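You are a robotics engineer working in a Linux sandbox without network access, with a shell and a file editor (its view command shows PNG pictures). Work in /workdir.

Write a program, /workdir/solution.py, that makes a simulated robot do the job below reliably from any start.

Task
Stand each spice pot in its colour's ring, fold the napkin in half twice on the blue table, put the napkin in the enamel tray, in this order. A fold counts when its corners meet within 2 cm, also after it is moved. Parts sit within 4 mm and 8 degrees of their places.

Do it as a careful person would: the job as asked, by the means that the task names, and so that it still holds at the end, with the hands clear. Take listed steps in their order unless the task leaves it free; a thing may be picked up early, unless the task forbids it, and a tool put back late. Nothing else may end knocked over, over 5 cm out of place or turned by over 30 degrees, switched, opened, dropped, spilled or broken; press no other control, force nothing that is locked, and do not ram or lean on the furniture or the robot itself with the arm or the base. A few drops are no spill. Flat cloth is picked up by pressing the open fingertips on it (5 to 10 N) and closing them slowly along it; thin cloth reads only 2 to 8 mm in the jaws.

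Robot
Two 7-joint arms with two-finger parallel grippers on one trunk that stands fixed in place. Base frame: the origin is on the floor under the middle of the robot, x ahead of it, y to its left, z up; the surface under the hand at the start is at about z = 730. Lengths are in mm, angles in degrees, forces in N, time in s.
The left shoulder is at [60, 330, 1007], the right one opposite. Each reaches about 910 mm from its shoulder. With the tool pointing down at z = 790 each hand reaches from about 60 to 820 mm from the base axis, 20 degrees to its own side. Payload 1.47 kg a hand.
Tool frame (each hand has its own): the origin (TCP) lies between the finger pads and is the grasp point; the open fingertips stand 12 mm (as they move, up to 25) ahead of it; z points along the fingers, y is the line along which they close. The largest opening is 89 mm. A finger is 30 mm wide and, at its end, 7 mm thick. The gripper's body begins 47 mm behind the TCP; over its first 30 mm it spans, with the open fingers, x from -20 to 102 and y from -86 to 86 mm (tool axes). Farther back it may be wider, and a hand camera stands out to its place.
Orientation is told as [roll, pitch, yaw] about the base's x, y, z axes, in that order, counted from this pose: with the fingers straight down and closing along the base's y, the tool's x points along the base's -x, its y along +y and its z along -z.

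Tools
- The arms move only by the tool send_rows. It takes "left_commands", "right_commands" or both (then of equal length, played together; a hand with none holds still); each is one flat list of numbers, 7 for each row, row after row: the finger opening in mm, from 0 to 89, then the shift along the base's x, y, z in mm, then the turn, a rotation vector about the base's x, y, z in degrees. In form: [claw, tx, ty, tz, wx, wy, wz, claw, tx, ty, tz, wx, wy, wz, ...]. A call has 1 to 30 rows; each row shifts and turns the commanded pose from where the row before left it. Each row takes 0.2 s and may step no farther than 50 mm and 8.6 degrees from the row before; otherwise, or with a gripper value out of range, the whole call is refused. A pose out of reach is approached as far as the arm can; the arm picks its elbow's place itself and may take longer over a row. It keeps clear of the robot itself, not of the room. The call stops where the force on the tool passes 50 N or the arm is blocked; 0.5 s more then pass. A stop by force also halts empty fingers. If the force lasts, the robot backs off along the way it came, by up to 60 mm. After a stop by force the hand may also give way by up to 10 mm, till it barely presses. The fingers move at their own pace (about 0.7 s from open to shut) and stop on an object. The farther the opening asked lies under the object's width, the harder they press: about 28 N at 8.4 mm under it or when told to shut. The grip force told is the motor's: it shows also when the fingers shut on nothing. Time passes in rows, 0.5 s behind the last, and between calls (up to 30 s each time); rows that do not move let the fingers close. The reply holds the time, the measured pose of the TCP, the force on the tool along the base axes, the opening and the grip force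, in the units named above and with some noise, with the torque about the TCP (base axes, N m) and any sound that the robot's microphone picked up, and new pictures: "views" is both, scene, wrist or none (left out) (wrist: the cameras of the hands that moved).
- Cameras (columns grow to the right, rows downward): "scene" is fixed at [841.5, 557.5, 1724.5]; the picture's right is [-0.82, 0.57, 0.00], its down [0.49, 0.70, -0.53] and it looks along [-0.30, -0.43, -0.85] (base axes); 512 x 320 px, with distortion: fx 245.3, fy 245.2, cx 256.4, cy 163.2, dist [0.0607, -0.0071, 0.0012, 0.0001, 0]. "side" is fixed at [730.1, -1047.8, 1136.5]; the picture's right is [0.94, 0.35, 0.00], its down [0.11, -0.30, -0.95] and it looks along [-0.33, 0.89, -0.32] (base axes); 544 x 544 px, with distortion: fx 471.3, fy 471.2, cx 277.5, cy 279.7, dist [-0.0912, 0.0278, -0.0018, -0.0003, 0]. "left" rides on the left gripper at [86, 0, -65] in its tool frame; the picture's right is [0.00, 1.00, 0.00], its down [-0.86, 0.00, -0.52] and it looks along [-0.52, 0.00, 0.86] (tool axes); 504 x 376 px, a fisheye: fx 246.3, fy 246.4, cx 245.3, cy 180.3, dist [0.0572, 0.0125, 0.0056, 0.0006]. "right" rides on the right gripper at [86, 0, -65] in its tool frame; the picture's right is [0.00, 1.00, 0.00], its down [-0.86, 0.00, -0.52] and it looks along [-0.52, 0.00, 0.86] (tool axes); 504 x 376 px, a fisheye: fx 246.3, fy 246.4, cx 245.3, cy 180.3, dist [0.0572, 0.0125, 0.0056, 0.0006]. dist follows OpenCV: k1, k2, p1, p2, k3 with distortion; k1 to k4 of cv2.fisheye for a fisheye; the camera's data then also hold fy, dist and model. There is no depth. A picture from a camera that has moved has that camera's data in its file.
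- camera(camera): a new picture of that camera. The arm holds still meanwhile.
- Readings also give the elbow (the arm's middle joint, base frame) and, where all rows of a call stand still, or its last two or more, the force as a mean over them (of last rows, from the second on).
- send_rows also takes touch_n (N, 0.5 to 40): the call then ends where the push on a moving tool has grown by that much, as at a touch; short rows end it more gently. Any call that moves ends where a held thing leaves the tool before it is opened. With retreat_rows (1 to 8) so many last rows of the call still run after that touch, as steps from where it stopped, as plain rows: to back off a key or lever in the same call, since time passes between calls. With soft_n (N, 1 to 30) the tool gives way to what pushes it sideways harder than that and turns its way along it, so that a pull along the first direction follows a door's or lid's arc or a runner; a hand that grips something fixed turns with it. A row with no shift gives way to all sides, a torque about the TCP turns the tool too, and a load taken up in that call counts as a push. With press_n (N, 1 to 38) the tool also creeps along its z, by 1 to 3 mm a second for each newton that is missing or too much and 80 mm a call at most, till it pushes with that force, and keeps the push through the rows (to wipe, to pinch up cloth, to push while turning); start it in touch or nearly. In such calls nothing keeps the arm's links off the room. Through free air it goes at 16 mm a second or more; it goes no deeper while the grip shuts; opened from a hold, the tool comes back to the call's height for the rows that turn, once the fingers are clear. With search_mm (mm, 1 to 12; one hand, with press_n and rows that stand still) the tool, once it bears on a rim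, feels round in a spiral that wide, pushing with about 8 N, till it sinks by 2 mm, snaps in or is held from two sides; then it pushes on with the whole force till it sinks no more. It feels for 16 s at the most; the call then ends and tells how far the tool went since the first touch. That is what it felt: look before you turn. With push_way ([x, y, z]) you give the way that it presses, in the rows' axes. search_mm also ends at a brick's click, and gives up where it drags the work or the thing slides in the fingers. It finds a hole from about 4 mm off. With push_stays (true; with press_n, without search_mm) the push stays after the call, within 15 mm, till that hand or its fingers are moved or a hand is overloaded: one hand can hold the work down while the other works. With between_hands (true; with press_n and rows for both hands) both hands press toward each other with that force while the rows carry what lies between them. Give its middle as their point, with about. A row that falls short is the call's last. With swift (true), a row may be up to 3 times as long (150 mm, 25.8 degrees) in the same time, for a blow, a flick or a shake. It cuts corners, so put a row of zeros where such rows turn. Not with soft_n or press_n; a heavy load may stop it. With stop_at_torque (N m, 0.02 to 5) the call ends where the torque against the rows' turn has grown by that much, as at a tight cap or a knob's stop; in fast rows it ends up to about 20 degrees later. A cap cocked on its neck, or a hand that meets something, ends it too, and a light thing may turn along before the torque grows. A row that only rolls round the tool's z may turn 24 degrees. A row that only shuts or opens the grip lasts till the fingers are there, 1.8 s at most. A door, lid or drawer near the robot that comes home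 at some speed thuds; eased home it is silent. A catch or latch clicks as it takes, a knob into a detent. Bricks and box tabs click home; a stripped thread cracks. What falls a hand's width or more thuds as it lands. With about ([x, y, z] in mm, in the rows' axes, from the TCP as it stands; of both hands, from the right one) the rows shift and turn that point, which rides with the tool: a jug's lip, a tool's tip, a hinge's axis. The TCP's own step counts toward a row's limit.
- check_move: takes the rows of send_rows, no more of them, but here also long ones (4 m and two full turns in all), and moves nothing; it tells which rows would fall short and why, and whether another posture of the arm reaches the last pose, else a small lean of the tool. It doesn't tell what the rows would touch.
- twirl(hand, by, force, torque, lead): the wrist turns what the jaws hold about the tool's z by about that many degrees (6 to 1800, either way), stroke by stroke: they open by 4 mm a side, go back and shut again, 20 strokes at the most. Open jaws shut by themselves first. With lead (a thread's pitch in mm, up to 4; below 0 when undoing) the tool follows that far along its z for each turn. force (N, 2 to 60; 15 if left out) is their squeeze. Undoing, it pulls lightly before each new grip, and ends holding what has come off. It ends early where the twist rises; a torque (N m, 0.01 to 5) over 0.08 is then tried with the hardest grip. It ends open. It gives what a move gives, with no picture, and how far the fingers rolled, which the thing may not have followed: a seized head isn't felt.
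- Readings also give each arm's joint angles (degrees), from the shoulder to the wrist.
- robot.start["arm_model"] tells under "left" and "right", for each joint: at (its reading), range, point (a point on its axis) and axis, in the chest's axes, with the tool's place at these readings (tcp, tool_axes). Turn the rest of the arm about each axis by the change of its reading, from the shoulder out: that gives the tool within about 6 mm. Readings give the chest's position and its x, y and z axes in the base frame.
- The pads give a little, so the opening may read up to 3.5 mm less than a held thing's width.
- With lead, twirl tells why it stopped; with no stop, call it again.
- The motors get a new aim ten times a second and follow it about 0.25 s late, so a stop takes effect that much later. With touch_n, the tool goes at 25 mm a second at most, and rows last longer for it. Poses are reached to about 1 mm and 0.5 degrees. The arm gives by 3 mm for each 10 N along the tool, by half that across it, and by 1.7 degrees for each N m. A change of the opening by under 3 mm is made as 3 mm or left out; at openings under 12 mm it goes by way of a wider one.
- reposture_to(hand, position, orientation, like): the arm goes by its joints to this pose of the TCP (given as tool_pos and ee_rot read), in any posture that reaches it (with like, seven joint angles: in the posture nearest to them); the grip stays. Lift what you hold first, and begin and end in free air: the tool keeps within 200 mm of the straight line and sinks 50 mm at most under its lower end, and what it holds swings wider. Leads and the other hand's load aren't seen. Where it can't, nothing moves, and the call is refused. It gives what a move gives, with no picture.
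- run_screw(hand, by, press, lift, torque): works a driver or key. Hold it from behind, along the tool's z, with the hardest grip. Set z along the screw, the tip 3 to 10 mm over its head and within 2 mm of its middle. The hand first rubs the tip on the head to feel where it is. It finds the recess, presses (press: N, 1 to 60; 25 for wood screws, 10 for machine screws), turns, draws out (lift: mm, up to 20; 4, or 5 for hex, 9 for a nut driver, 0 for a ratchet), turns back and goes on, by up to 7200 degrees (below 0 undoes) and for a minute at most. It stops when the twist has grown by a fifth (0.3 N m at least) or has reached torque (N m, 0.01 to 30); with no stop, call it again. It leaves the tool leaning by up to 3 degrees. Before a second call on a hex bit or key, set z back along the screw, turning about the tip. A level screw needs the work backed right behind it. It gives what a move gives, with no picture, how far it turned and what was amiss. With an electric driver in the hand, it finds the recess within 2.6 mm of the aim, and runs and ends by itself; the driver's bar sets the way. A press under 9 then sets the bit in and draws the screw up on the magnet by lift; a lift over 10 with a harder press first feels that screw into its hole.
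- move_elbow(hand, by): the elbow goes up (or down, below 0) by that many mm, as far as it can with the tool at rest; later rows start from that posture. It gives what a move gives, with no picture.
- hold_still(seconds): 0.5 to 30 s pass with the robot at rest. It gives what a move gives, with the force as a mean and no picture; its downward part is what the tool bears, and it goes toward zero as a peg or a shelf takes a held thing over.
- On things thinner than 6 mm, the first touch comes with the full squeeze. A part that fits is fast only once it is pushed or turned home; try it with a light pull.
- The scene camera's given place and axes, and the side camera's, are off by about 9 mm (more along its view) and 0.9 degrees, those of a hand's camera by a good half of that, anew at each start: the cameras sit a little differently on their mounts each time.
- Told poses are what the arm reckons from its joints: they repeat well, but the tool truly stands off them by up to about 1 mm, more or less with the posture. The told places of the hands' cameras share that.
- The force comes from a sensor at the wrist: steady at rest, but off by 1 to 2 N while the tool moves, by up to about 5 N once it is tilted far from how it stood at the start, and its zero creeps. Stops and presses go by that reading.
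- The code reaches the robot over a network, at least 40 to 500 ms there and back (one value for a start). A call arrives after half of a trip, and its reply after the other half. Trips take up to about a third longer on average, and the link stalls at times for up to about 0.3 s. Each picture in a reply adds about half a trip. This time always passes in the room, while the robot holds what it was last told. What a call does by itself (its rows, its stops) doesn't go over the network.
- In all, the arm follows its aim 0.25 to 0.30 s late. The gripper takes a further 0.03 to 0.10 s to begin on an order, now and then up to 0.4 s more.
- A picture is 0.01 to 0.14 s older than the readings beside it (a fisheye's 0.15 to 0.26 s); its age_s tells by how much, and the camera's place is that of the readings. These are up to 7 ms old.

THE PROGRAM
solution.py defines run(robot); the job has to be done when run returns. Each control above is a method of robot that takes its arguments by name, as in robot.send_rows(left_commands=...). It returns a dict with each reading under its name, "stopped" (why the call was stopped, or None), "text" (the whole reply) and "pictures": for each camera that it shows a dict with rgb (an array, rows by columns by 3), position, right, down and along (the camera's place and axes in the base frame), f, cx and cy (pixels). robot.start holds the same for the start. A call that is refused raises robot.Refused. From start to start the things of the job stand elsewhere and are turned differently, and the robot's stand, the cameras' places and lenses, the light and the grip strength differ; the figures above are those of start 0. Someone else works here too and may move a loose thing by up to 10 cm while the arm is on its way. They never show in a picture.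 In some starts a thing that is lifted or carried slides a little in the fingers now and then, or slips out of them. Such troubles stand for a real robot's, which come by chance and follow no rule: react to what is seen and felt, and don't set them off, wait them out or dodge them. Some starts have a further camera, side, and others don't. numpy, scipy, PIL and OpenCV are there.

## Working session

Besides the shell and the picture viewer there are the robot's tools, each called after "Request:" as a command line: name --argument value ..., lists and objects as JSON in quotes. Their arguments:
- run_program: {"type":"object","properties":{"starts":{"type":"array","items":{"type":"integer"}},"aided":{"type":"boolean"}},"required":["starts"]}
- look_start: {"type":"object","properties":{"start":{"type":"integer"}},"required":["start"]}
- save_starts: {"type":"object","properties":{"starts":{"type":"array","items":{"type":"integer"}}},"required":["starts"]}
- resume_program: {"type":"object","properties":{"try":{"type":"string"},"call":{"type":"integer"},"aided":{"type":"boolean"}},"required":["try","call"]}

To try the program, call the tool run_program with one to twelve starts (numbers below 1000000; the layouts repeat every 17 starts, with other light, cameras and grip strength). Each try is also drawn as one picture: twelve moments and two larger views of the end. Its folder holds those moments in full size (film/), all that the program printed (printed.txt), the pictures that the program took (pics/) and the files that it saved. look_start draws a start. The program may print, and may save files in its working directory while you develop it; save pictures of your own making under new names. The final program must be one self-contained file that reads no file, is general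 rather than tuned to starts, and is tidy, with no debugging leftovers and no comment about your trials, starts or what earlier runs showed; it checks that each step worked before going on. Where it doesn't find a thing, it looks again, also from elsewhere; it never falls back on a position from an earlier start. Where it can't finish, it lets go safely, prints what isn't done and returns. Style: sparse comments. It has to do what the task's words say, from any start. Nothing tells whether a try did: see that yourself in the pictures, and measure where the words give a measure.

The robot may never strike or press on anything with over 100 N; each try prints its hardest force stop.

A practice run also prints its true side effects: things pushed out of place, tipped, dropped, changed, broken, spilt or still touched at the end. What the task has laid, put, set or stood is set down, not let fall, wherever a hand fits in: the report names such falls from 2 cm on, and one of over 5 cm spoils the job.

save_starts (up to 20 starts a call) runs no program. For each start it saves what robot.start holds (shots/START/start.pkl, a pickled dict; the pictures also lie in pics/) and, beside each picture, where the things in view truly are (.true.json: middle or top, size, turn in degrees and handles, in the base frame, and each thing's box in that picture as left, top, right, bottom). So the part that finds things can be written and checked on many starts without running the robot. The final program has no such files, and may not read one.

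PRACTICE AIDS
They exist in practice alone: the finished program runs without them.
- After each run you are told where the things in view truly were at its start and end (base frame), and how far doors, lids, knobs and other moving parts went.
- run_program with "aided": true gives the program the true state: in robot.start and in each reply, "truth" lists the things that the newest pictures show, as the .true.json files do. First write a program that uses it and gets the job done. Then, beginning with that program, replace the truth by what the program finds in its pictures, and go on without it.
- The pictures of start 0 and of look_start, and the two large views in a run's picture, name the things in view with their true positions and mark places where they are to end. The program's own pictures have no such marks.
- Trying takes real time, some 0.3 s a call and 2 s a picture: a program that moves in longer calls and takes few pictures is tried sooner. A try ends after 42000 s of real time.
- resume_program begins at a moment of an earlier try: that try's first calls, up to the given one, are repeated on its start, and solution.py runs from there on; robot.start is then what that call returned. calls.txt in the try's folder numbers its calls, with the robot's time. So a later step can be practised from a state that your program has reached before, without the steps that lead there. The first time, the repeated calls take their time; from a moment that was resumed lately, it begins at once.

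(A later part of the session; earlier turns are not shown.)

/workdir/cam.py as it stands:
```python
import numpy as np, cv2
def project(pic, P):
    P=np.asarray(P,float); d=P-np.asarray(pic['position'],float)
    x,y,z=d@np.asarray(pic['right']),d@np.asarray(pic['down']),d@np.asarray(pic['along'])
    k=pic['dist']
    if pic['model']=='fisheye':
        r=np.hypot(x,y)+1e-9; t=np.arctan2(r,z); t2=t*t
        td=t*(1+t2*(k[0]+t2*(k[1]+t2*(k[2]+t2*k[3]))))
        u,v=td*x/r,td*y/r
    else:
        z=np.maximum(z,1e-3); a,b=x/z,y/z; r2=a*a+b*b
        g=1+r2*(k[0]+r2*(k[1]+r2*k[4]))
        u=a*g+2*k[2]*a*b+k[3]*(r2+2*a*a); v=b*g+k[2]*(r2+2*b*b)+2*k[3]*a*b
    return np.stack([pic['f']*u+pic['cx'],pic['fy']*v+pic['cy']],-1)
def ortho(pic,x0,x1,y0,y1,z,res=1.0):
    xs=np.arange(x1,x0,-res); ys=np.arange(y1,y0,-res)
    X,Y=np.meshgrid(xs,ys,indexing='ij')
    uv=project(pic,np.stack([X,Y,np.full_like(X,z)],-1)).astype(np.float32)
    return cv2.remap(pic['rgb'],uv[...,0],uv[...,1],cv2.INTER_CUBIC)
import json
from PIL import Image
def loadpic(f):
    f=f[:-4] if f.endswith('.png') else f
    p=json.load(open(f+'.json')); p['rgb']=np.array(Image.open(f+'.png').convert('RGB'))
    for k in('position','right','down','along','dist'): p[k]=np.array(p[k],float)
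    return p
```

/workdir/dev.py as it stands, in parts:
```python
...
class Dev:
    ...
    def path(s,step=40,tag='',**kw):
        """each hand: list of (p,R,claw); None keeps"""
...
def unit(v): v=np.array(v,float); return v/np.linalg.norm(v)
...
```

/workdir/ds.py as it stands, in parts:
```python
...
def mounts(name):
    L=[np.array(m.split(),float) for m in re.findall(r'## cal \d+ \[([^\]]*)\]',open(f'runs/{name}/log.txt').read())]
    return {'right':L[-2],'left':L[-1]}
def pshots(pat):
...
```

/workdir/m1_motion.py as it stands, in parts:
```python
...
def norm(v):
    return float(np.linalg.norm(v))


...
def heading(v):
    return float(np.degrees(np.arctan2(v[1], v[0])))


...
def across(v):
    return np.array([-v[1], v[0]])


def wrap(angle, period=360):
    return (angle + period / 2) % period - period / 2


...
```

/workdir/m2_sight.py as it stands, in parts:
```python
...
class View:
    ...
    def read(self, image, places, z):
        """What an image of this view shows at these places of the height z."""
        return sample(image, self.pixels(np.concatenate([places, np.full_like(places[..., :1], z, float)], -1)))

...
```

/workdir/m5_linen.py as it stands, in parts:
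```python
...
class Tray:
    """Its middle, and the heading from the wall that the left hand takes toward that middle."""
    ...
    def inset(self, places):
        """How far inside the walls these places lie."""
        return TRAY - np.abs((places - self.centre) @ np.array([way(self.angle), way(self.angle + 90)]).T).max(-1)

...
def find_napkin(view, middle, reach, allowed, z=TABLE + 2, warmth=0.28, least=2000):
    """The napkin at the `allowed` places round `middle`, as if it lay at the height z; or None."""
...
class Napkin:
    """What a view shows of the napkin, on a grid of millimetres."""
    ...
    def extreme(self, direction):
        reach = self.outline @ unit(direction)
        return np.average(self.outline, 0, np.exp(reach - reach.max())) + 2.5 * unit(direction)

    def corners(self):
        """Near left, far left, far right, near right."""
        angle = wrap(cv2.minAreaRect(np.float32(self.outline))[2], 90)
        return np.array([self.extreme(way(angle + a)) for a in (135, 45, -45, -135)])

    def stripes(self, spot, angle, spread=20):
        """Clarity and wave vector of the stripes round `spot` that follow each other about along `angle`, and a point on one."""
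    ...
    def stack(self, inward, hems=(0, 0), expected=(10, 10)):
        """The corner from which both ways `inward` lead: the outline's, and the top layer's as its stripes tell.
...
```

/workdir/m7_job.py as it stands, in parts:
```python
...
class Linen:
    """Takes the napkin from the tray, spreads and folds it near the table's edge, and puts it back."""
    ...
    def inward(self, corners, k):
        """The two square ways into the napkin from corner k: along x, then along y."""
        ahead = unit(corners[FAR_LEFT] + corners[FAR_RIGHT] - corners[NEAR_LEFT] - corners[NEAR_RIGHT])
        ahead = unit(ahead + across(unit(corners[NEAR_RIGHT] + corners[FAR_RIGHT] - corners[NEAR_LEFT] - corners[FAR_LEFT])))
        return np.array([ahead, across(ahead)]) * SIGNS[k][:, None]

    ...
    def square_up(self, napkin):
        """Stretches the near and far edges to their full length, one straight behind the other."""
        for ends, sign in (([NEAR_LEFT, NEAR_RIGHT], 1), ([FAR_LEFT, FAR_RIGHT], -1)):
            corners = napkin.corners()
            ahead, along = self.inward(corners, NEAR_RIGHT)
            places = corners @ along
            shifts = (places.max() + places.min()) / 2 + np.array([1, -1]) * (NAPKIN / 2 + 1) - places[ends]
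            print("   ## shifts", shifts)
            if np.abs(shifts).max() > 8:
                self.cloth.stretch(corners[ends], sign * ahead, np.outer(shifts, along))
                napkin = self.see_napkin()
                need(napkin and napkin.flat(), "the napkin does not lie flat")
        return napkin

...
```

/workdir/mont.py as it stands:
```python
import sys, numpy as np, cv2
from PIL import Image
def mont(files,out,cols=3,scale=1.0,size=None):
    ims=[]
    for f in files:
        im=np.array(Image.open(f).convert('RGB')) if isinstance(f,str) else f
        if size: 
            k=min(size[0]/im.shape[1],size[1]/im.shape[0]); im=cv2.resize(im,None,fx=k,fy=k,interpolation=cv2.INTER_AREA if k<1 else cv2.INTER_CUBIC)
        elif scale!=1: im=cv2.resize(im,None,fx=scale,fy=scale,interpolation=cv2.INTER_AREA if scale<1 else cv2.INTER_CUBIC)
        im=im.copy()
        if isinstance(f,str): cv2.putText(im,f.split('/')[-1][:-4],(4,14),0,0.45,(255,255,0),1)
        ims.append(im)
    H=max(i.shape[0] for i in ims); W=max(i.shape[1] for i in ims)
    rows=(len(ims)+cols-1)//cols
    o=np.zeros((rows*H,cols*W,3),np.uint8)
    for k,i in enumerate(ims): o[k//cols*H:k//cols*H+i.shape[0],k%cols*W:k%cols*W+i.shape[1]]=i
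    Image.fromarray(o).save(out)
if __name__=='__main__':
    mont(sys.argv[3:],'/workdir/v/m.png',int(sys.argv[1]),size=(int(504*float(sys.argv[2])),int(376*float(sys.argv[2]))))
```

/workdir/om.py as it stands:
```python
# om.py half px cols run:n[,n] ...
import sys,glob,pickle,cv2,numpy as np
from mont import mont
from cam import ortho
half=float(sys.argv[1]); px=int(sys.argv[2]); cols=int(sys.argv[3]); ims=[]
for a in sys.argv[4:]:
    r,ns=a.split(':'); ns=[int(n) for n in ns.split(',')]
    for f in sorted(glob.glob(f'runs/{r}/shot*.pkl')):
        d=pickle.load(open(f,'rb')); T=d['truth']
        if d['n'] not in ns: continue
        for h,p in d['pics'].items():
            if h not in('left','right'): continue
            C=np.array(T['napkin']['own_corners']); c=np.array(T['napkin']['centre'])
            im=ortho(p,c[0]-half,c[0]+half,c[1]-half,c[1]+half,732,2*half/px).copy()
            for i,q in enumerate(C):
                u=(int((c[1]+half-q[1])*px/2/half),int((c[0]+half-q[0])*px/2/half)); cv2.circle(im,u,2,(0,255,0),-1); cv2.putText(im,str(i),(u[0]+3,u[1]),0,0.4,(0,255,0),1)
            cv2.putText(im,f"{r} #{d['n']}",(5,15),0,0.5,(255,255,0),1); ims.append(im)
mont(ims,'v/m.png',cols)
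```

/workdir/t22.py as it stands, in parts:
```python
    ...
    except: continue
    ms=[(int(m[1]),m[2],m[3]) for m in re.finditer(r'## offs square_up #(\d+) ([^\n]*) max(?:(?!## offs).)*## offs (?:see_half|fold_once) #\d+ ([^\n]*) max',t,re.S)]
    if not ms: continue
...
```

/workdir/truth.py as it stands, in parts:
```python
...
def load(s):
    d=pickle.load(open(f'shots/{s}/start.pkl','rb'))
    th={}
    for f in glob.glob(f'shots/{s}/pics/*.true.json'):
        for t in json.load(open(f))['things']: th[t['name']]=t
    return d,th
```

```bash
cd /workdir && cat > t23.py <<'E'
from ds import *
import sys
for r in sorted(sum([glob.glob(p) for p in sys.argv[1:]],[])):
    L=open(r+'/log.txt').read().split('\n'); C=None; out=[]
    def sh(C):
        C=C[:,:2].astype(float); al=unit(C[0]+C[1]-C[2]-C[3]); ah=-across(al)
        return f"ang {heading(al)-90:5.1f} L {(C[1]-C[0])@ah:4.0f} {(C[1]-C[0])@al:4.0f} R {(C[2]-C[3])@ah:4.0f} {(C[2]-C[3])@al:4.0f} N {norm(C[0]-C[3]):.0f} F {norm(C[1]-C[2]):.0f}"
    for l in L:
        if 'NAP' in l: C=np.array(eval(re.search(r'\[\[.*\]\]',l)[0]))
        if '## shifts' in l: out.append(l.split('shifts')[1].replace('  ',' '))
        if 'offs spread' in l: out=[sh(C)]
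        if 'offs square_up' in l: out.append('| '+sh(C))
        if 'offs see_half' in l: print(r[-3:],*out,'|',sh(C)); out=[]
E
python t23.py 'runs/11[23]*'
```

```text
003 ang   0.0 L  333  -14 R  323    8 N 340 F 318  [ 2.2 -2.2]  [10. -5.7] | ang   1.2 L  333  -11 R  333   -1 N 340 F 330 | ang  -0.3 L    7  -17 R    4   -1 N 342 F 326
003 | ang  13.9 L   24  -87 R   -4   -3 N 91 F 15
003 ang  87.1 L -338  -11 R -333   -2 N 330 F 320  [ 3.4 -6.3]  [ 6.7 -3.4] | ang  87.1 L -338  -11 R -333   -2 N 330 F 320 | ang  37.3 L -207 -271 R -205 -264 N 17 F 10
010 ang   0.5 L  330  -15 R  326    6 N 340 F 319  [ 3.5 -3.5]  [11.6 -6.2] | ang   0.3 L  335   -8 R  329   -1 N 340 F 333 | ang   0.3 L    6  -15 R    1   -1 N 341 F 327
012 ang  -0.1 L  317  -12 R  330    6 N 337 F 320  [ 4. -4.]  [12.3 -6.7] | ang  -0.1 L  322   -5 R  333    1 N 337 F 331 | ang  -0.6 L  -24    6 R    3   13 N 337 F 330
013 ang   0.3 L  318   -5 R  331    3 N 337 F 329  [ 3.3 -3.3]  [ 7.5 -5.2] | ang   0.3 L  318   -5 R  331    3 N 337 F 329 | ang   0.5 L    6  -12 R   -0   -5 N 337 F 330
013 | ang   3.2 L    0    1 R   -2   -8 N 174 F 183
013 ang   0.3 L  329   -8 R  329   -9 N 327 F 328  [ 7.1 -8.1]  [ 9.1 -5.5] | ang   1.7 L  337   -6 R  337  -12 N 327 F 333 | ang   0.4 L    9  -13 R    8  -11 N 334 F 332
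t34 ang  -0.3 L  331  -16 R  322    1 N 340 F 323  [ 2.4 -2.4]  [11.3 -2.9] | ang   0.4 L  334  -11 R  329   -4 N 340 F 333 | ang  -0.3 L    5  -16 R    3   -6 N 341 F 331
t35 ang  -0.5 L  317   -5 R  325   -1 N 331 F 327  [ 4.3 -6.1]  [ 6.6 -4.3] | ang  -0.5 L  317   -5 R  325   -1 N 331 F 327 | ang   2.1 L  -36    2 R   -2    7 N 335 F 330
t36 ang  -1.1 L  338    3 R  325   -7 N 328 F 337  [10.6 -5.6]  [ 1.2 -0.9] | ang  -1.5 L  336   -5 R  328   -3 N 339 F 337 | ang  -0.2 L    3   -5 R    3   -1 N 340 F 336
t37 ang  -1.4 L  331   -0 R  327   -8 N 330 F 338  [ 3.1 -8.1]  [ 1.7 -1.5] | ang   0.2 L  332   -4 R  340   -7 N 334 F 337 | ang   0.6 L    9  -11 R    2  -10 N 338 F 337
t38 ang  -0.1 L  334  -18 R  321    4 N 338 F 315  [ 1.9 -1.9]  [15.2 -6.4] | ang   1.3 L  335  -14 R  334   -6 N 338 F 331 | ang   0.3 L    7  -20 R    3  -10 N 340 F 330
t39 ang  -0.6 L  327  -11 R  322    9 N 340 F 320  [ 1.4 -1.4]  [ 8.9 -9. ] | ang  -0.7 L  332   -8 R  326    1 N 340 F 331 | ang  -0.8 L    4  -10 R    5    6 N 341 F 325
t40 ang   0.7 L  329  -15 R  329    1 N 340 F 324  [ 2.3 -2.3]  [11.7 -4.4] | ang   0.1 L  339  -13 R  338    1 N 340 F 326 | ang   0.3 L    2  -12 R    5   -2 N 341 F 331
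t41 ang   0.5 L  332  -12 R  332   -6 N 336 F 330  [ 1.2 -7.3]  [ 6. -1.2] | ang   0.5 L  332  -12 R  332   -6 N 336 F 330 | ang  -0.3 L    0  -15 R    3   -7 N 339 F 331
t42 ang  -0.4 L  327  -17 R  326    1 N 340 F 322  [ 2.1 -2.1]  [11.4 -2.8] | ang   0.0 L  331  -11 R  331   -3 N 341 F 333 | ang  -0.9 L    5  -17 R    2   -3 N 342 F 328
t43 ang   0.7 L  313   -5 R  327    5 N 334 F 324  [ 4.7 -4.7]  [ 9.8 -7.9] | ang   0.5 L  316   -1 R  328    0 N 334 F 333 | ang   0.2 L  -20   13 R    8    9 N 330 F 334
t43 ang  -1.9 L  328    7 R  330   -9 N 319 F 335  [ 11.9 -11.7]  [ 3.6 -3.5] | ang  -1.8 L  328   -1 R  331    1 N 337 F 335 | ang   0.3 L    7  -10 R    3   -7 N 337 F 334
t44 ang   0.3 L  329  -13 R  322    1 N 336 F 322  [ 3.4 -3.4]  [ 9.5 -3.6] | ang   0.5 L  336  -10 R  328   -5 N 336 F 331 | ang   0.0 L   -1  -20 R   -3   -5 N 341 F 326
t45 ang  -0.3 L  326   -7 R  335   -7 N 333 F 334  [ 2.5 -7.1]  [ 5.8 -2.5] | ang  -0.3 L  326   -7 R  335   -7 N 333 F 334 | ang   0.7 L   13  -14 R    5   -8 N 337 F 331
```

```bash
cd /workdir && grep -E "offs square" runs/113_start{35,38,43,44}/log.txt | cut -c1-70; python om.py 210 350 4 113_start35:111,132 113_start43:130,151 113_start38:175,196 113_start44:169,190
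```

```text
runs/113_start35/log.txt:   ## offs square_up #111 [[317, -8, 0], [325
runs/113_start38/log.txt:   ## offs square_up #175 [[335, -6, 0], [334
runs/113_start43/log.txt:   ## offs square_up #130 [[316, 2, -1], [328
runs/113_start43/log.txt:   ## offs square_up #237 [[328, -11, 1], [33
runs/113_start44/log.txt:   ## offs square_up #169 [[336, -7, 1], [328
```

View /workdir/v/m.png

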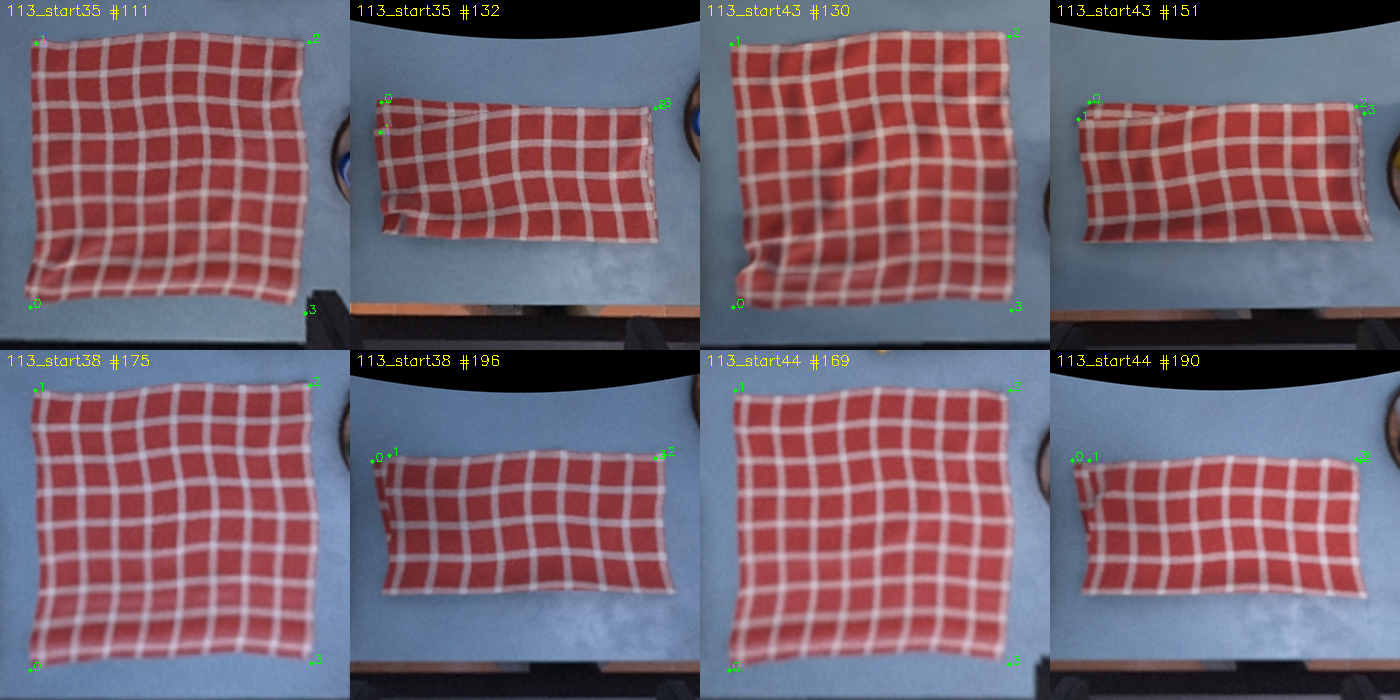

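```bash
cd /workdir && cat > mkds.py <<'E'
# caches napkins seen at half / quarter checks
from ds import *
import sys,os
D=pickle.load(open('v/stacks.pkl','rb')) if os.path.exists('v/stacks.pkl') else {}
for r in sorted(sum([glob.glob(p) for p in sys.argv[1:]],[])):
    t=open(r+'/log.txt').read()
    ms={int(m[2]):m[1] for m in re.finditer(r'## offs (see_half|quartered|fold_once|fold_again|put_in) #(\d+)',t)}
    if not ms: continue
    for name,n,h,mk,gap,tcp,T in pshots(r):
        if n not in ms or (name,n) in D: continue
        v=mk(); tr=Tray(T['linen tray']['top'][:2],T['linen tray']['yaw']); c=np.array(T['napkin']['centre'][:2]); st=np.array(T['spice stand']['centre'][:2])
        intray=tr.inset(c)>0
        if intray: nap=find_napkin(v,tr.centre,200,lambda p:tr.inset(p)>-60,TRAY_FLOOR+4,0.5)
        else: nap=find_napkin(v,c,230,lambda p:(tr.inset(p)<-3)&(p[...,0]>T['blue table']['top'][0]-424)&(np.linalg.norm(p-st,axis=-1)>85))
        if nap: D[name,n]=dict(kind='tray' if intray else 'half' if ms[n] in('see_half','fold_once') else 'quarter',nap={k:(np.float32(x) if k in('places','red') else x) for k,x in nap.__dict__.items()},C=np.array(T['napkin']['own_corners']))
pickle.dump(D,open('v/stacks.pkl','wb')); print(len(D))
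E
python mkds.py 'runs/11[1-3]*'
cat > t24.py <<'E'
from ds import *
D=pickle.load(open('v/stacks.pkl','rb')); L=Linen.__new__(Linen); H=10+5*SIGNS
def weave(self,top,inward,hems):
    local=(self.places[::2,::2]-top)@inward.T
    near=ndi.binary_erosion(self.mask,iterations=2)[::2,::2]&(local.min(-1)>3)&(np.linalg.norm(local,axis=-1)<85)
    x,red=local[near],self.red[::2,::2][near]
    a,b=(x/40-1).T
    basis=np.stack([a**0,a,b,a*a,a*b,b*b],1)
    lo,hi=np.percentile(red,[15,85]); seen=np.clip((red-lo)/(hi-lo),0,1)
    def model(p,soft):
        off=np.abs(wrap(x+basis@p.reshape(-1,2)-hems,PITCH))
        return (0.5+0.5*np.tanh((off-STRIPE/2-0.7)/soft)).prod(1)
    p=np.zeros(12)
    for soft in (4,2):
        p=least_squares(lambda p:np.r_[model(p,soft)-seen,0.3*p],p).x
    e=np.abs(model(p,2)-seen); q=x+basis@p.reshape(-1,2)
    shift=np.array([1,-1,-1,1,1,1])@p.reshape(-1,2)
    im=np.zeros((50,100)); i=np.int32(x/2); im[i[:,0],i[:,1]]=seen; im[i[:,0],50+i[:,1]]=e
    ok=q.min(1)>3
    return top-shift@inward,[(e[ok&(q[:,k]<38)]>0.5).mean() for k in(0,1)],im
ims=[]
for kind in('half','quarter','tray'):
  for (name,n),d in D.items():
    if d['kind']!=kind: continue
    nap=Napkin.__new__(Napkin); nap.__dict__.update(d['nap']); C=d['C']
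    if not nap.whole: continue
    for k,h,c,o in {'half':[(1,H[1],1,[0]),(2,H[2],2,[3])],'quarter':[(2,H[0],0,[1,2,3])],'tray':[(3,H[0],0,[1,2,3])]}[kind]:
        w=L.inward(nap.corners(),k); low,top=nap.stack(w,h,(8,8))
        t2,bad,im=weave(nap,top,w,h)
        true=max(norm(C[c]-C[j]) for j in o)
        print(kind[0],name[2:3]+name[9:],n,k,'true',round(true),'short',np.round(w@(top-low)),'err',np.round(w@(top-C[c,:2])),'->',np.round(w@(t2-C[c,:2])),'bad',np.round(100*np.array(bad)))
        im=cv2.resize(np.uint8(255*im),None,fx=1.4,fy=1.4); im=np.dstack([im]*3); cv2.putText(im,f'{name[9:]} {n} {round(true)}',(0,68),0,0.35,(255,255,0),1); ims.append(im)
mont(ims,'v/m.png',10)
E
python t24.py | sed 's/  */ /g; s/\. / /g; s/\.\]/]/g; s/\[ /[/g'
```

```text
67
h 21003 380 1 true 18 short [-2 22] err [4 3] -> [5 8] bad [0 0]
h 21003 380 2 true 11 short [4 -10] err [-2 -21] -> [-3 -19] bad [0 0]
h 21003 432 1 true 90 short [20 -6] err [14 -174] -> [14 -173] bad [0 0]
h 21003 432 2 true 9 short [0 26] err [-17 18] -> [-20 -0] bad [6 12]
h 21003 545 1 true 341 short [-4 22] err [-18 -322] -> [-18 -319] bad [0 0]
h 21003 545 2 true 334 short [4 -9] err [-3 -13] -> [-1 -11] bad [0 0]
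h 21010 287 1 true 16 short [-2 24] err [1 5] -> [4 7] bad [0 0]
h 21010 287 2 true 5 short [2 -10] err [-4 -16] -> [-4 -14] bad [0 0]
h 21012 292 1 true 25 short [-11 8] err [-39 4] -> [-41 16] bad [31 13]
h 21012 292 2 true 15 short [0 -1] err [1 -19] -> [4 -23] bad [0 0]
h 21013 303 1 true 14 short [-4 21] err [-1 5] -> [0 7] bad [0 0]
h 21013 303 2 true 5 short [3 -11] err [-1 -15] -> [-0 -14] bad [0 0]
h 21013 352 1 true 1 short [15 17] err [17 -62] -> [15 -56] bad [0 0]
h 21013 352 2 true 8 short [1 -11] err [-2 -14] -> [-0 -12] bad [0 0]
h 21013 515 1 true 16 short [-2 19] err [-1 2] -> [1 8] bad [0 0]
h 21013 515 2 true 14 short [6 -8] err [4 -12] -> [1 -12] bad [0 0]
h 334 146 1 true 17 short [5 -9] err [3 -26] -> [19 -29] bad [7 24]
h 334 146 2 true 9 short [3 -10] err [-1 -20] -> [-3 -20] bad [0 0]
h 335 132 1 true 36 short [4 13] err [-32 9] -> [-27 11] bad [13 0]
h 335 132 2 true 13 short [1 -5] err [0 -18] -> [0 -19] bad [0 0]
h 336 168 1 true 6 short [-1 14] err [0 7] -> [1 9] bad [0 0]
h 336 168 2 true 9 short [3 -9] err [-2 -19] -> [-2 -17] bad [0 0]
h 337 168 1 true 14 short [-1 20] err [0 4] -> [1 6] bad [0 0]
h 337 168 2 true 10 short [3 -12] err [-1 -15] -> [-1 -11] bad [0 0]
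h 338 196 1 true 21 short [-3 27] err [2 5] -> [3 9] bad [0 0]
h 338 196 2 true 12 short [4 -10] err [1 -14] -> [-0 -12] bad [0 0]
h 339 134 1 true 11 short [-2 18] err [-3 6] -> [-2 9] bad [0 0]
h 339 134 2 true 8 short [3 -9] err [-1 -20] -> [0 -17] bad [0 0]
h 340 132 1 true 12 short [-1 21] err [-1 5] -> [0 5] bad [0 0]
h 340 132 2 true 5 short [1 -10] err [1 -15] -> [2 -11] bad [0 0]
h 341 168 1 true 15 short [-0 24] err [-4 7] -> [-2 6] bad [0 0]
h 341 168 2 true 14 short [3 -9] err [-4 -19] -> [-3 -19] bad [0 0]
h 342 131 1 true 18 short [6 -9] err [5 -30] -> [20 -34] bad [8 28]
h 342 131 2 true 13 short [2 -11] err [-2 -20] -> [-1 -18] bad [0 0]
h 343 151 1 true 24 short [24 1] err [2 7] -> [2 9] bad [0 0]
h 343 151 2 true 12 short [2 -3] err [-2 -17] -> [-2 -18] bad [0 0]
h 343 258 1 true 12 short [0 19] err [0 5] -> [1 7] bad [0 0]
h 343 258 2 true 8 short [3 -11] err [-2 -13] -> [-2 -11] bad [0 0]
h 344 190 1 true 20 short [-6 -10] err [-9 -33] -> [13 -27] bad [13 25]
h 344 190 2 true 12 short [6 -9] err [-6 -17] -> [-5 -17] bad [0 0]
h 345 146 1 true 19 short [1 -10] err [0 -30] -> [7 -34] bad [9 28]
h 345 146 2 true 10 short [4 -12] err [-2 -16] -> [-1 -11] bad [0 0]
q 21003 415 2 true 114 short [6 5] err [-8 -104] -> [6 -96] bad [9 8]
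q 21003 571 2 true 18 short [-14 -10] err [-18 -30] -> [-7 -29] bad [7 18]
q 21010 322 2 true 15 short [-0 9] err [-5 4] -> [-4 6] bad [0 0]
q 21012 327 2 true 37 short [10 4] err [10 -34] -> [-13 -30] bad [19 19]
q 21013 332 2 true 45 short [-28 15] err [1 -20] -> [-5 -11] bad [7 7]
q 21013 548 2 true 14 short [8 9] err [-3 6] -> [-1 6] bad [1 1]
q 334 170 2 true 14 short [3 6] err [-4 2] -> [-2 7] bad [0 0]
q 335 156 2 true 132 short [8 6] err [-5 6] -> [4 9] bad [27 7]
q 336 196 2 true 15 short [5 12] err [-2 -2] -> [-2 0] bad [0 0]
q 337 196 2 true 12 short [2 13] err [-7 3] -> [-4 5] bad [1 1]
q 338 218 2 true 20 short [-3 17] err [2 -2] -> [4 2] bad [0 0]
q 339 156 2 true 12 short [-4 14] err [2 2] -> [2 6] bad [0 0]
q 340 156 2 true 9 short [-0 14] err [-0 3] -> [-0 7] bad [0 0]
q 341 193 2 true 20 short [3 10] err [-1 4] -> [-2 6] bad [0 0]
q 342 155 2 true 9 short [-1 12] err [-4 5] -> [-3 7] bad [0 0]
q 343 283 2 true 10 short [5 20] err [0 7] -> [-1 7] bad [0 0]
q 344 214 2 true 17 short [-7 19] err [-3 3] -> [-1 8] bad [0 0]
q 345 172 2 true 10 short [-3 9] err [-7 2] -> [-2 6] bad [0 0]
t 111 203 3 true 20 short [4 2] err [1 10] -> [-4 9] bad [3 0]
t 12 211 3 true 10 short [8 10] err [-4 6] -> [-7 7] bad [0 0]
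t 14 215 3 true 53 short [29 -3] err [-21 11] -> [-28 10] bad [21 15]
t 18 196 3 true 17 short [22 2] err [2 7] -> [-4 8] bad [1 0]
t 21010 350 3 true 19 short [11 10] err [-2 8] -> [-5 8] bad [0 0]
t 21012 355 3 true 39 short [-4 6] err [-43 2] -> [-48 5] bad [20 11]
t 21013 576 3 true 13 short [5 11] err [0 5] -> [2 2] bad [0 0]
t 335 184 3 true 115 short [-9 15] err [-6 4] -> [1 8] bad [16 2]
t 336 224 3 true 11 short [5 5] err [3 8] -> [-2 8] bad [0 0]
t 337 224 3 true 9 short [9 11] err [-2 4] -> [-7 2] bad [0 0]
t 338 246 3 true 18 short [3 -0] err [-1 10] -> [1 8] bad [20 1]
t 339 184 3 true 10 short [0 17] err [-5 10] -> [-4 8] bad [0 0]
t 341 221 3 true 13 short [-3 12] err [-3 7] -> [-3 7] bad [0 0]
t 343 311 3 true 14 short [3 -4] err [0 9] -> [-2 8] bad [0 0]
t 344 242 3 true 16 short [14 -5] err [-2 9] -> [-1 10] bad [0 0]
t 345 200 3 true 15 short [5 9] err [-5 6] -> [-7 6] bad [0 0]
```

```bash
cd /workdir && sed -i 's/H=10+5\*SIGNS/H=10+5*SIGNS*[1,-1]/' t24.py && python t24.py | sed 's/  */ /g; s/\. / /g; s/\.\]/]/g; s/\[ /[/g; s/true //; s/short //; s/err //; s/bad //'
```

```text
h 21003 380 1 18 [-2 14] [4 -6] -> [3 -2] [0 0]
h 21003 380 2 11 [4 -0] [-2 -11] -> [-3 -9] [0 0]
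h 21003 432 1 90 [20 23] [15 -145] -> [13 -147] [6 0]
h 21003 432 2 9 [-2 19] [-19 12] -> [-18 10] [19 6]
h 21003 545 1 341 [-5 13] [-17 -330] -> [-17 -329] [0 0]
h 21003 545 2 334 [3 1] [-4 -2] -> [-1 -1] [0 0]
h 21010 287 1 16 [-1 15] [3 -3] -> [2 -2] [0 0]
h 21010 287 2 5 [2 -0] [-5 -6] -> [-4 -4] [0 0]
h 21012 292 1 25 [-9 -2] [-37 -6] -> [-36 6] [29 10]
h 21012 292 2 15 [0 10] [1 -8] -> [3 -4] [0 0]
h 21013 303 1 14 [-3 14] [-0 -3] -> [-0 -3] [0 0]
h 21013 303 2 5 [3 -0] [-1 -5] -> [-0 -4] [0 0]
h 21013 352 1 1 [18 8] [17 -71] -> [13 -68] [0 0]
h 21013 352 2 8 [1 -1] [-2 -4] -> [-1 -1] [0 0]
h 21013 515 1 16 [-7 14] [-1 -4] -> [1 -2] [0 0]
h 21013 515 2 14 [3 -1] [-0 -6] -> [1 -2] [0 0]
h 334 146 1 17 [0 18] [2 1] -> [-0 1] [0 0]
h 334 146 2 9 [3 -0] [-2 -10] -> [-3 -9] [0 0]
h 335 132 1 36 [10 2] [-31 -2] -> [-26 2] [15 1]
h 335 132 2 13 [-0 5] [-1 -8] -> [1 -5] [0 0]
h 336 168 1 6 [2 5] [0 -2] -> [1 -2] [0 0]
h 336 168 2 9 [2 1] [-2 -8] -> [-2 -6] [0 0]
h 337 168 1 14 [-5 13] [1 -4] -> [0 -4] [0 0]
h 337 168 2 10 [3 -1] [-1 -5] -> [-2 -0] [0 0]
h 338 196 1 21 [-4 17] [1 -5] -> [2 -0] [0 0]
h 338 196 2 12 [2 -3] [-2 -7] -> [-0 -2] [0 0]
h 339 134 1 11 [2 10] [-2 -1] -> [-3 -2] [0 0]
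h 339 134 2 8 [3 1] [-1 -10] -> [-0 -7] [0 0]
h 340 132 1 12 [-0 12] [0 -4] -> [-0 -5] [0 0]
h 340 132 2 5 [1 -0] [0 -5] -> [2 -1] [0 0]
h 341 168 1 15 [1 13] [-2 -4] -> [0 -4] [3 3]
h 341 168 2 14 [2 1] [-4 -9] -> [-4 -8] [0 0]
h 342 131 1 18 [0 15] [2 -5] -> [2 -2] [0 0]
h 342 131 2 13 [2 -0] [-2 -9] -> [-2 -8] [0 0]
h 343 151 1 24 [23 -10] [1 -3] -> [2 -1] [0 0]
h 343 151 2 12 [1 8] [-3 -6] -> [-3 -4] [0 0]
h 343 258 1 12 [-4 12] [0 -2] -> [1 -4] [0 0]
h 343 258 2 8 [4 -1] [-1 -3] -> [-3 -0] [0 0]
h 344 190 1 20 [-1 18] [-3 -6] -> [3 2] [2 4]
h 344 190 2 12 [5 -1] [-8 -9] -> [-5 -7] [0 0]
h 345 146 1 19 [-9 18] [-0 -2] -> [1 -3] [0 0]
h 345 146 2 10 [4 -2] [-2 -5] -> [-2 -1] [0 0]
q 21003 415 2 114 [18 -2] [-11 -110] -> [5 -107] [11 14]
q 21003 571 2 18 [-9 17] [-9 -3] -> [-2 0] [11 0]
q 21010 322 2 15 [-2 -1] [-7 -6] -> [-4 -3] [0 0]
q 21012 327 2 37 [6 -5] [6 -43] -> [-5 -45] [19 13]
q 21013 332 2 45 [-7 8] [-6 -26] -> [-11 -18] [30 12]
q 21013 548 2 14 [6 -1] [-6 -4] -> [-8 -5] [2 2]
q 334 170 2 14 [1 -6] [-6 -10] -> [-2 -2] [0 0]
q 335 156 2 132 [6 -6] [-7 -6] -> [-11 7] [21 9]
q 336 196 2 15 [5 3] [-4 -11] -> [-7 -9] [0 1]
q 337 196 2 12 [-1 5] [-10 -5] -> [-9 -7] [2 4]
q 338 218 2 20 [-1 8] [-1 -12] -> [-3 -7] [0 0]
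q 339 156 2 12 [4 5] [-1 -7] -> [2 -3] [0 0]
q 340 156 2 9 [1 5] [-2 -5] -> [-1 -2] [0 0]
q 341 193 2 20 [1 0] [-4 -6] -> [-2 -2] [0 0]
q 342 155 2 9 [1 2] [-6 -6] -> [-4 -2] [0 0]
q 343 283 2 10 [0 9] [-4 -4] -> [-3 -1] [0 0]
q 344 214 2 17 [-14 11] [-5 -4] -> [-4 -3] [19 4]
q 345 172 2 10 [-5 -4] [-9 -11] -> [-4 -9] [5 19]
t 111 203 3 20 [14 -6] [2 -0] -> [-3 1] [1 0]
t 12 211 3 10 [4 -0] [-8 -4] -> [-5 -5] [0 0]
t 14 215 3 53 [28 -15] [-23 -1] -> [-26 -1] [18 13]
t 18 196 3 17 [21 -15] [1 -3] -> [-4 -0] [0 0]
t 21010 350 3 19 [9 -1] [-4 -3] -> [-4 -2] [0 0]
t 21012 355 3 39 [-3 -2] [-42 -7] -> [-51 -3] [21 10]
t 21013 576 3 13 [3 1] [-1 -5] -> [4 -8] [23 3]
t 335 184 3 115 [-4 6] [-8 -4] -> [-4 -2] [11 0]
t 336 224 3 11 [1 -5] [-1 -2] -> [-1 -0] [0 0]
t 337 224 3 9 [7 1] [-4 -6] -> [-4 -6] [0 0]
t 338 246 3 18 [8 1] [-5 -0] -> [-1 -1] [15 0]
t 339 184 3 10 [3 8] [-7 0] -> [-2 -2] [0 0]
t 341 221 3 13 [1 2] [-5 -3] -> [-3 -2] [0 0]
t 343 311 3 14 [8 -0] [-4 -3] -> [-1 -2] [0 0]
t 344 242 3 16 [11 -22] [-5 -3] -> [-2 -0] [0 0]
t 345 200 3 15 [3 -2] [-7 -4] -> [-5 -4] [0 0]
```

View /workdir/v/m.png

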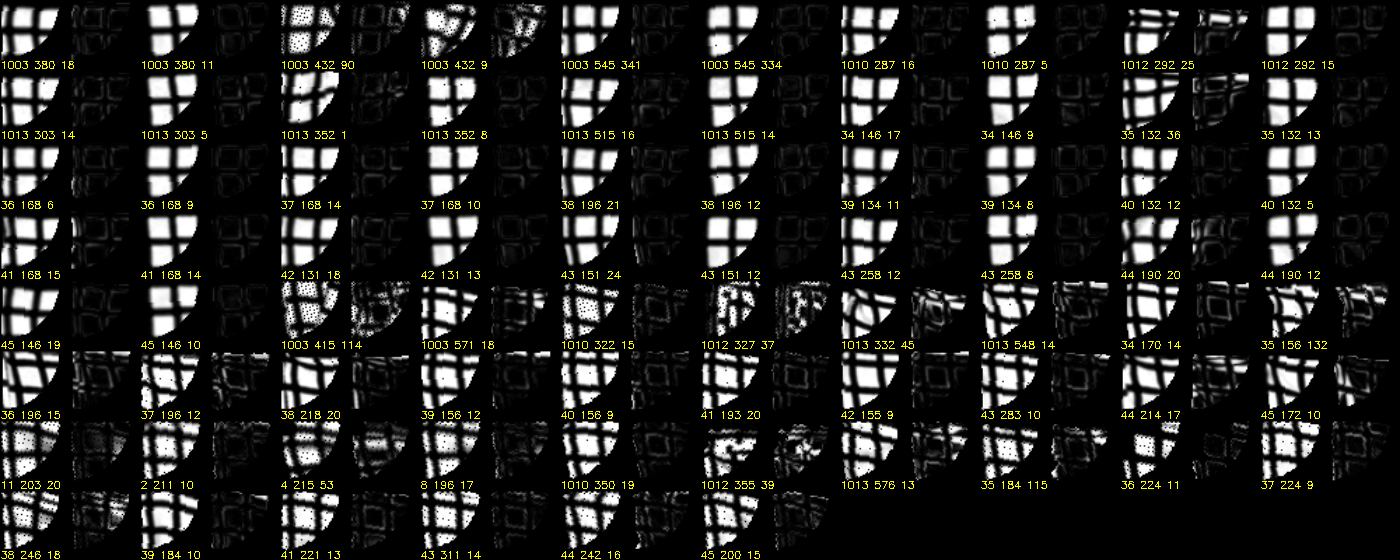

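```bash
cd /workdir && cat > t24.py <<'E'
from ds import *
D=pickle.load(open('v/stacks.pkl','rb')); L=Linen.__new__(Linen); H=10+5*SIGNS*[1,-1]
def stack(self, inward, hems, expected):
    tip = self.extreme(-inward.sum(0))
    spot = tip + 62 * inward.sum(0)
    near = ndi.binary_erosion(self.mask, iterations=2) & (np.linalg.norm(self.places - tip, axis=-1) < 125)
    places, red = self.places[near][::5], self.red[near][::5]
    red = np.interp(red, np.percentile(red, [15, 85]), [0, 1])
    _, waves, points = map(np.array, zip(*(self.stripes(spot, heading(d)) for d in inward)))
    def weave(places, bend):
        a, b = ((places - spot) / 45).T
        return PITCH * (places @ waves.T - (waves * points).sum(1)) + hems + np.stack([a ** 0, a, b, a * a, a * b, b * b], 1) @ bend.reshape(6, 2)
    def misfit(bend, soft):
        return (0.5 + 0.5 * np.tanh((np.abs(wrap(weave(places, bend) - hems, PITCH)) - STRIPE / 2 - 0.7) / soft)).prod(1) - red
    bend=np.zeros(12); rim=self.outline[np.linalg.norm(self.outline-tip,axis=1)<40]
    for margin in (38,28,18,10,4,4):
        low=np.percentile(weave(rim,bend),4,axis=0)-1
        bend[:2]-=PITCH*np.round((low+expected)/PITCH)
        used=weave(places,bend).min(1)>margin
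        bend=least_squares(lambda b:np.r_[misfit(b,2.5)[used],0.3*b[2:]],bend).x
    q=weave(places,bend); e=np.abs(misfit(bend,2)); ok=(q.min(1)>4)&(q.max(1)<80)
    r=weave(rim,bend); low=np.percentile(r,4,axis=0)-1
    im=np.zeros((50,100)); i=np.int32(np.clip(q/2.5+8,0,49)); im[i[:,0],i[:,1]]=0.3+0.7*red; im[i[:,0],50+i[:,1]]=e*ok
    return -low,[(e[ok&(q[:,k]<38)]>0.5).mean() for k in(0,1)],im,lambda p:weave(p,bend)
ims=[]
for kind in('half','quarter','tray'):
  for (name,n),d in D.items():
    if d['kind']!=kind or (name,n) in[('112_start1003',432),('112_start1003',545),('112_start1013',352)]: continue
    nap=Napkin.__new__(Napkin); nap.__dict__.update(d['nap']); C=d['C']
    if not nap.whole: continue
    for k,h,c,o in {'half':[(1,H[1],1,[0]),(2,H[2],2,[3])],'quarter':[(2,H[0],0,[1,2,3])],'tray':[(3,H[0],0,[1,2,3])]}[kind]:
        w=L.inward(nap.corners(),k); short,bad,im,f=stack(nap,w,h,12)
        true=max(norm(C[c]-C[j]) for j in o)
        if kind!='half' or k==1 or max(bad)>0.02: print(kind[0],name[2:3]+name[9:],n,round(true),np.round(np.maximum(((C[c,:2]-C[o,:2])@w.T).max(0),0)),np.round(short),np.round(f(C[c:c+1,:2])[0]),np.round(100*np.array(bad)))
        im=cv2.resize(np.uint8(255*im),None,fx=1.4,fy=1.4); im=np.dstack([im]*3); cv2.putText(im,f'{name[9:]} {n} {round(true)}',(0,68),0,0.35,(255,255,0),1); ims.append(im)
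mont(ims,'v/m.png',10)
E
time python t24.py | sed 's/  */ /g; s/\. / /g; s/\.\]/]/g; s/\[ /[/g'
```

```text
h 21003 380 18 [0 17] [2 15] [-4 4] [0 0]
h 21010 287 16 [0 15] [1 15] [-2 3] [0 0]
h 21012 292 25 [24 0] [26 0] [1 3] [0 0]
h 21013 303 14 [0 12] [1 14] [-0 2] [0 0]
h 21013 515 16 [0 13] [2 12] [-0 3] [0 0]
h 334 146 17 [0 16] [2 17] [-0 -1] [0 0]
h 335 132 36 [36 0] [14 2] [33 -0] [22 6]
h 336 168 6 [0 5] [2 5] [-0 3] [0 0]
h 337 168 14 [0 11] [1 11] [-0 4] [0 0]
h 338 196 21 [0 20] [2 17] [-2 2] [0 0]
h 339 134 11 [0 10] [1 8] [3 3] [0 0]
h 340 132 12 [0 12] [0 9] [1 6] [0 0]
h 341 168 15 [0 15] [0 13] [3 4] [2 2]
h 342 131 18 [0 17] [3 16] [-2 3] [0 0]
h 343 151 24 [20 0] [22 1] [-2 2] [0 0]
h 343 258 12 [0 10] [3 9] [-0 4] [0 0]
h 344 190 20 [2 20] [3 22] [-0 1] [1 4]
h 345 146 19 [0 14] [1 13] [-1 3] [0 0]
q 21003 415 114 [26 114] [-7 18] [19 108] [10 3]
q 21003 571 18 [0 18] [1 19] [5 1] [0 0]
q 21010 322 15 [1 1] [3 3] [5 5] [0 0]
q 21012 327 37 [0 33] [19 -5] [-18 40] [15 21]
q 21013 332 45 [0 31] [4 14] [-6 29] [9 7]
q 21013 548 14 [8 0] [14 4] [5 4] [2 2]
q 334 170 14 [4 1] [7 1] [4 6] [2 1]
q 335 156 132 [14 0] [20 3] [6 -2] [1 3]
q 336 196 15 [5 7] [9 9] [3 11] [0 0]
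q 337 196 12 [5 6] [6 7] [9 7] [3 4]
q 338 218 20 [0 16] [2 15] [-4 12] [1 1]
q 339 156 12 [3 10] [10 7] [-1 7] [1 1]
q 340 156 9 [0 5] [3 10] [-0 5] [0 0]
q 341 193 20 [0 1] [3 3] [2 4] [0 0]
q 342 155 9 [3 5] [5 5] [4 5] [1 0]
q 343 283 10 [0 7] [3 12] [3 3] [0 0]
q 344 214 17 [0 13] [3 21] [4 6] [1 0]
q 345 172 10 [2 5] [3 5] [7 7] [2 0]
t 111 203 20 [13 0] [9 2] [-7 1] [24 3]
t 12 211 10 [10 0] [8 2] [8 4] [1 1]
t 14 215 53 [50 0] [26 21] [28 -36] [26 13]
t 18 196 17 [13 0] [26 2] [2 2] [0 0]
t 21010 350 19 [10 0] [11 2] [4 3] [0 0]
t 21012 355 39 [37 0] [-5 24] [40 -22] [22 17]
t 21013 576 13 [1 3] [10 4] [3 -1] [4 3]
t 335 184 115 [0 12] [2 14] [4 3] [1 0]
t 336 224 11 [8 0] [4 -5] [3 4] [0 0]
t 337 224 9 [8 6] [8 3] [6 5] [2 2]
t 338 246 18 [11 0] [19 1] [6 -1] [0 0]
t 339 184 10 [6 3] [8 9] [5 1] [0 0]
t 341 221 13 [5 0] [5 2] [5 1] [0 0]
t 343 311 14 [8 0] [13 2] [2 2] [0 0]
t 344 242 16 [13 0] [18 1] [4 3] [0 0]
t 345 200 15 [10 0] [9 2] [7 2] [0 1]
real	0m24.427s
user	0m46.620s
sys	0m0.869s
```

```bash
cd /workdir && python om.py 125 340 4 111_start11:203 111_start8:196 113_start38:246 113_start44:214,242 113_start35:156,184 113_start36:224
```

```text
(no output)
```

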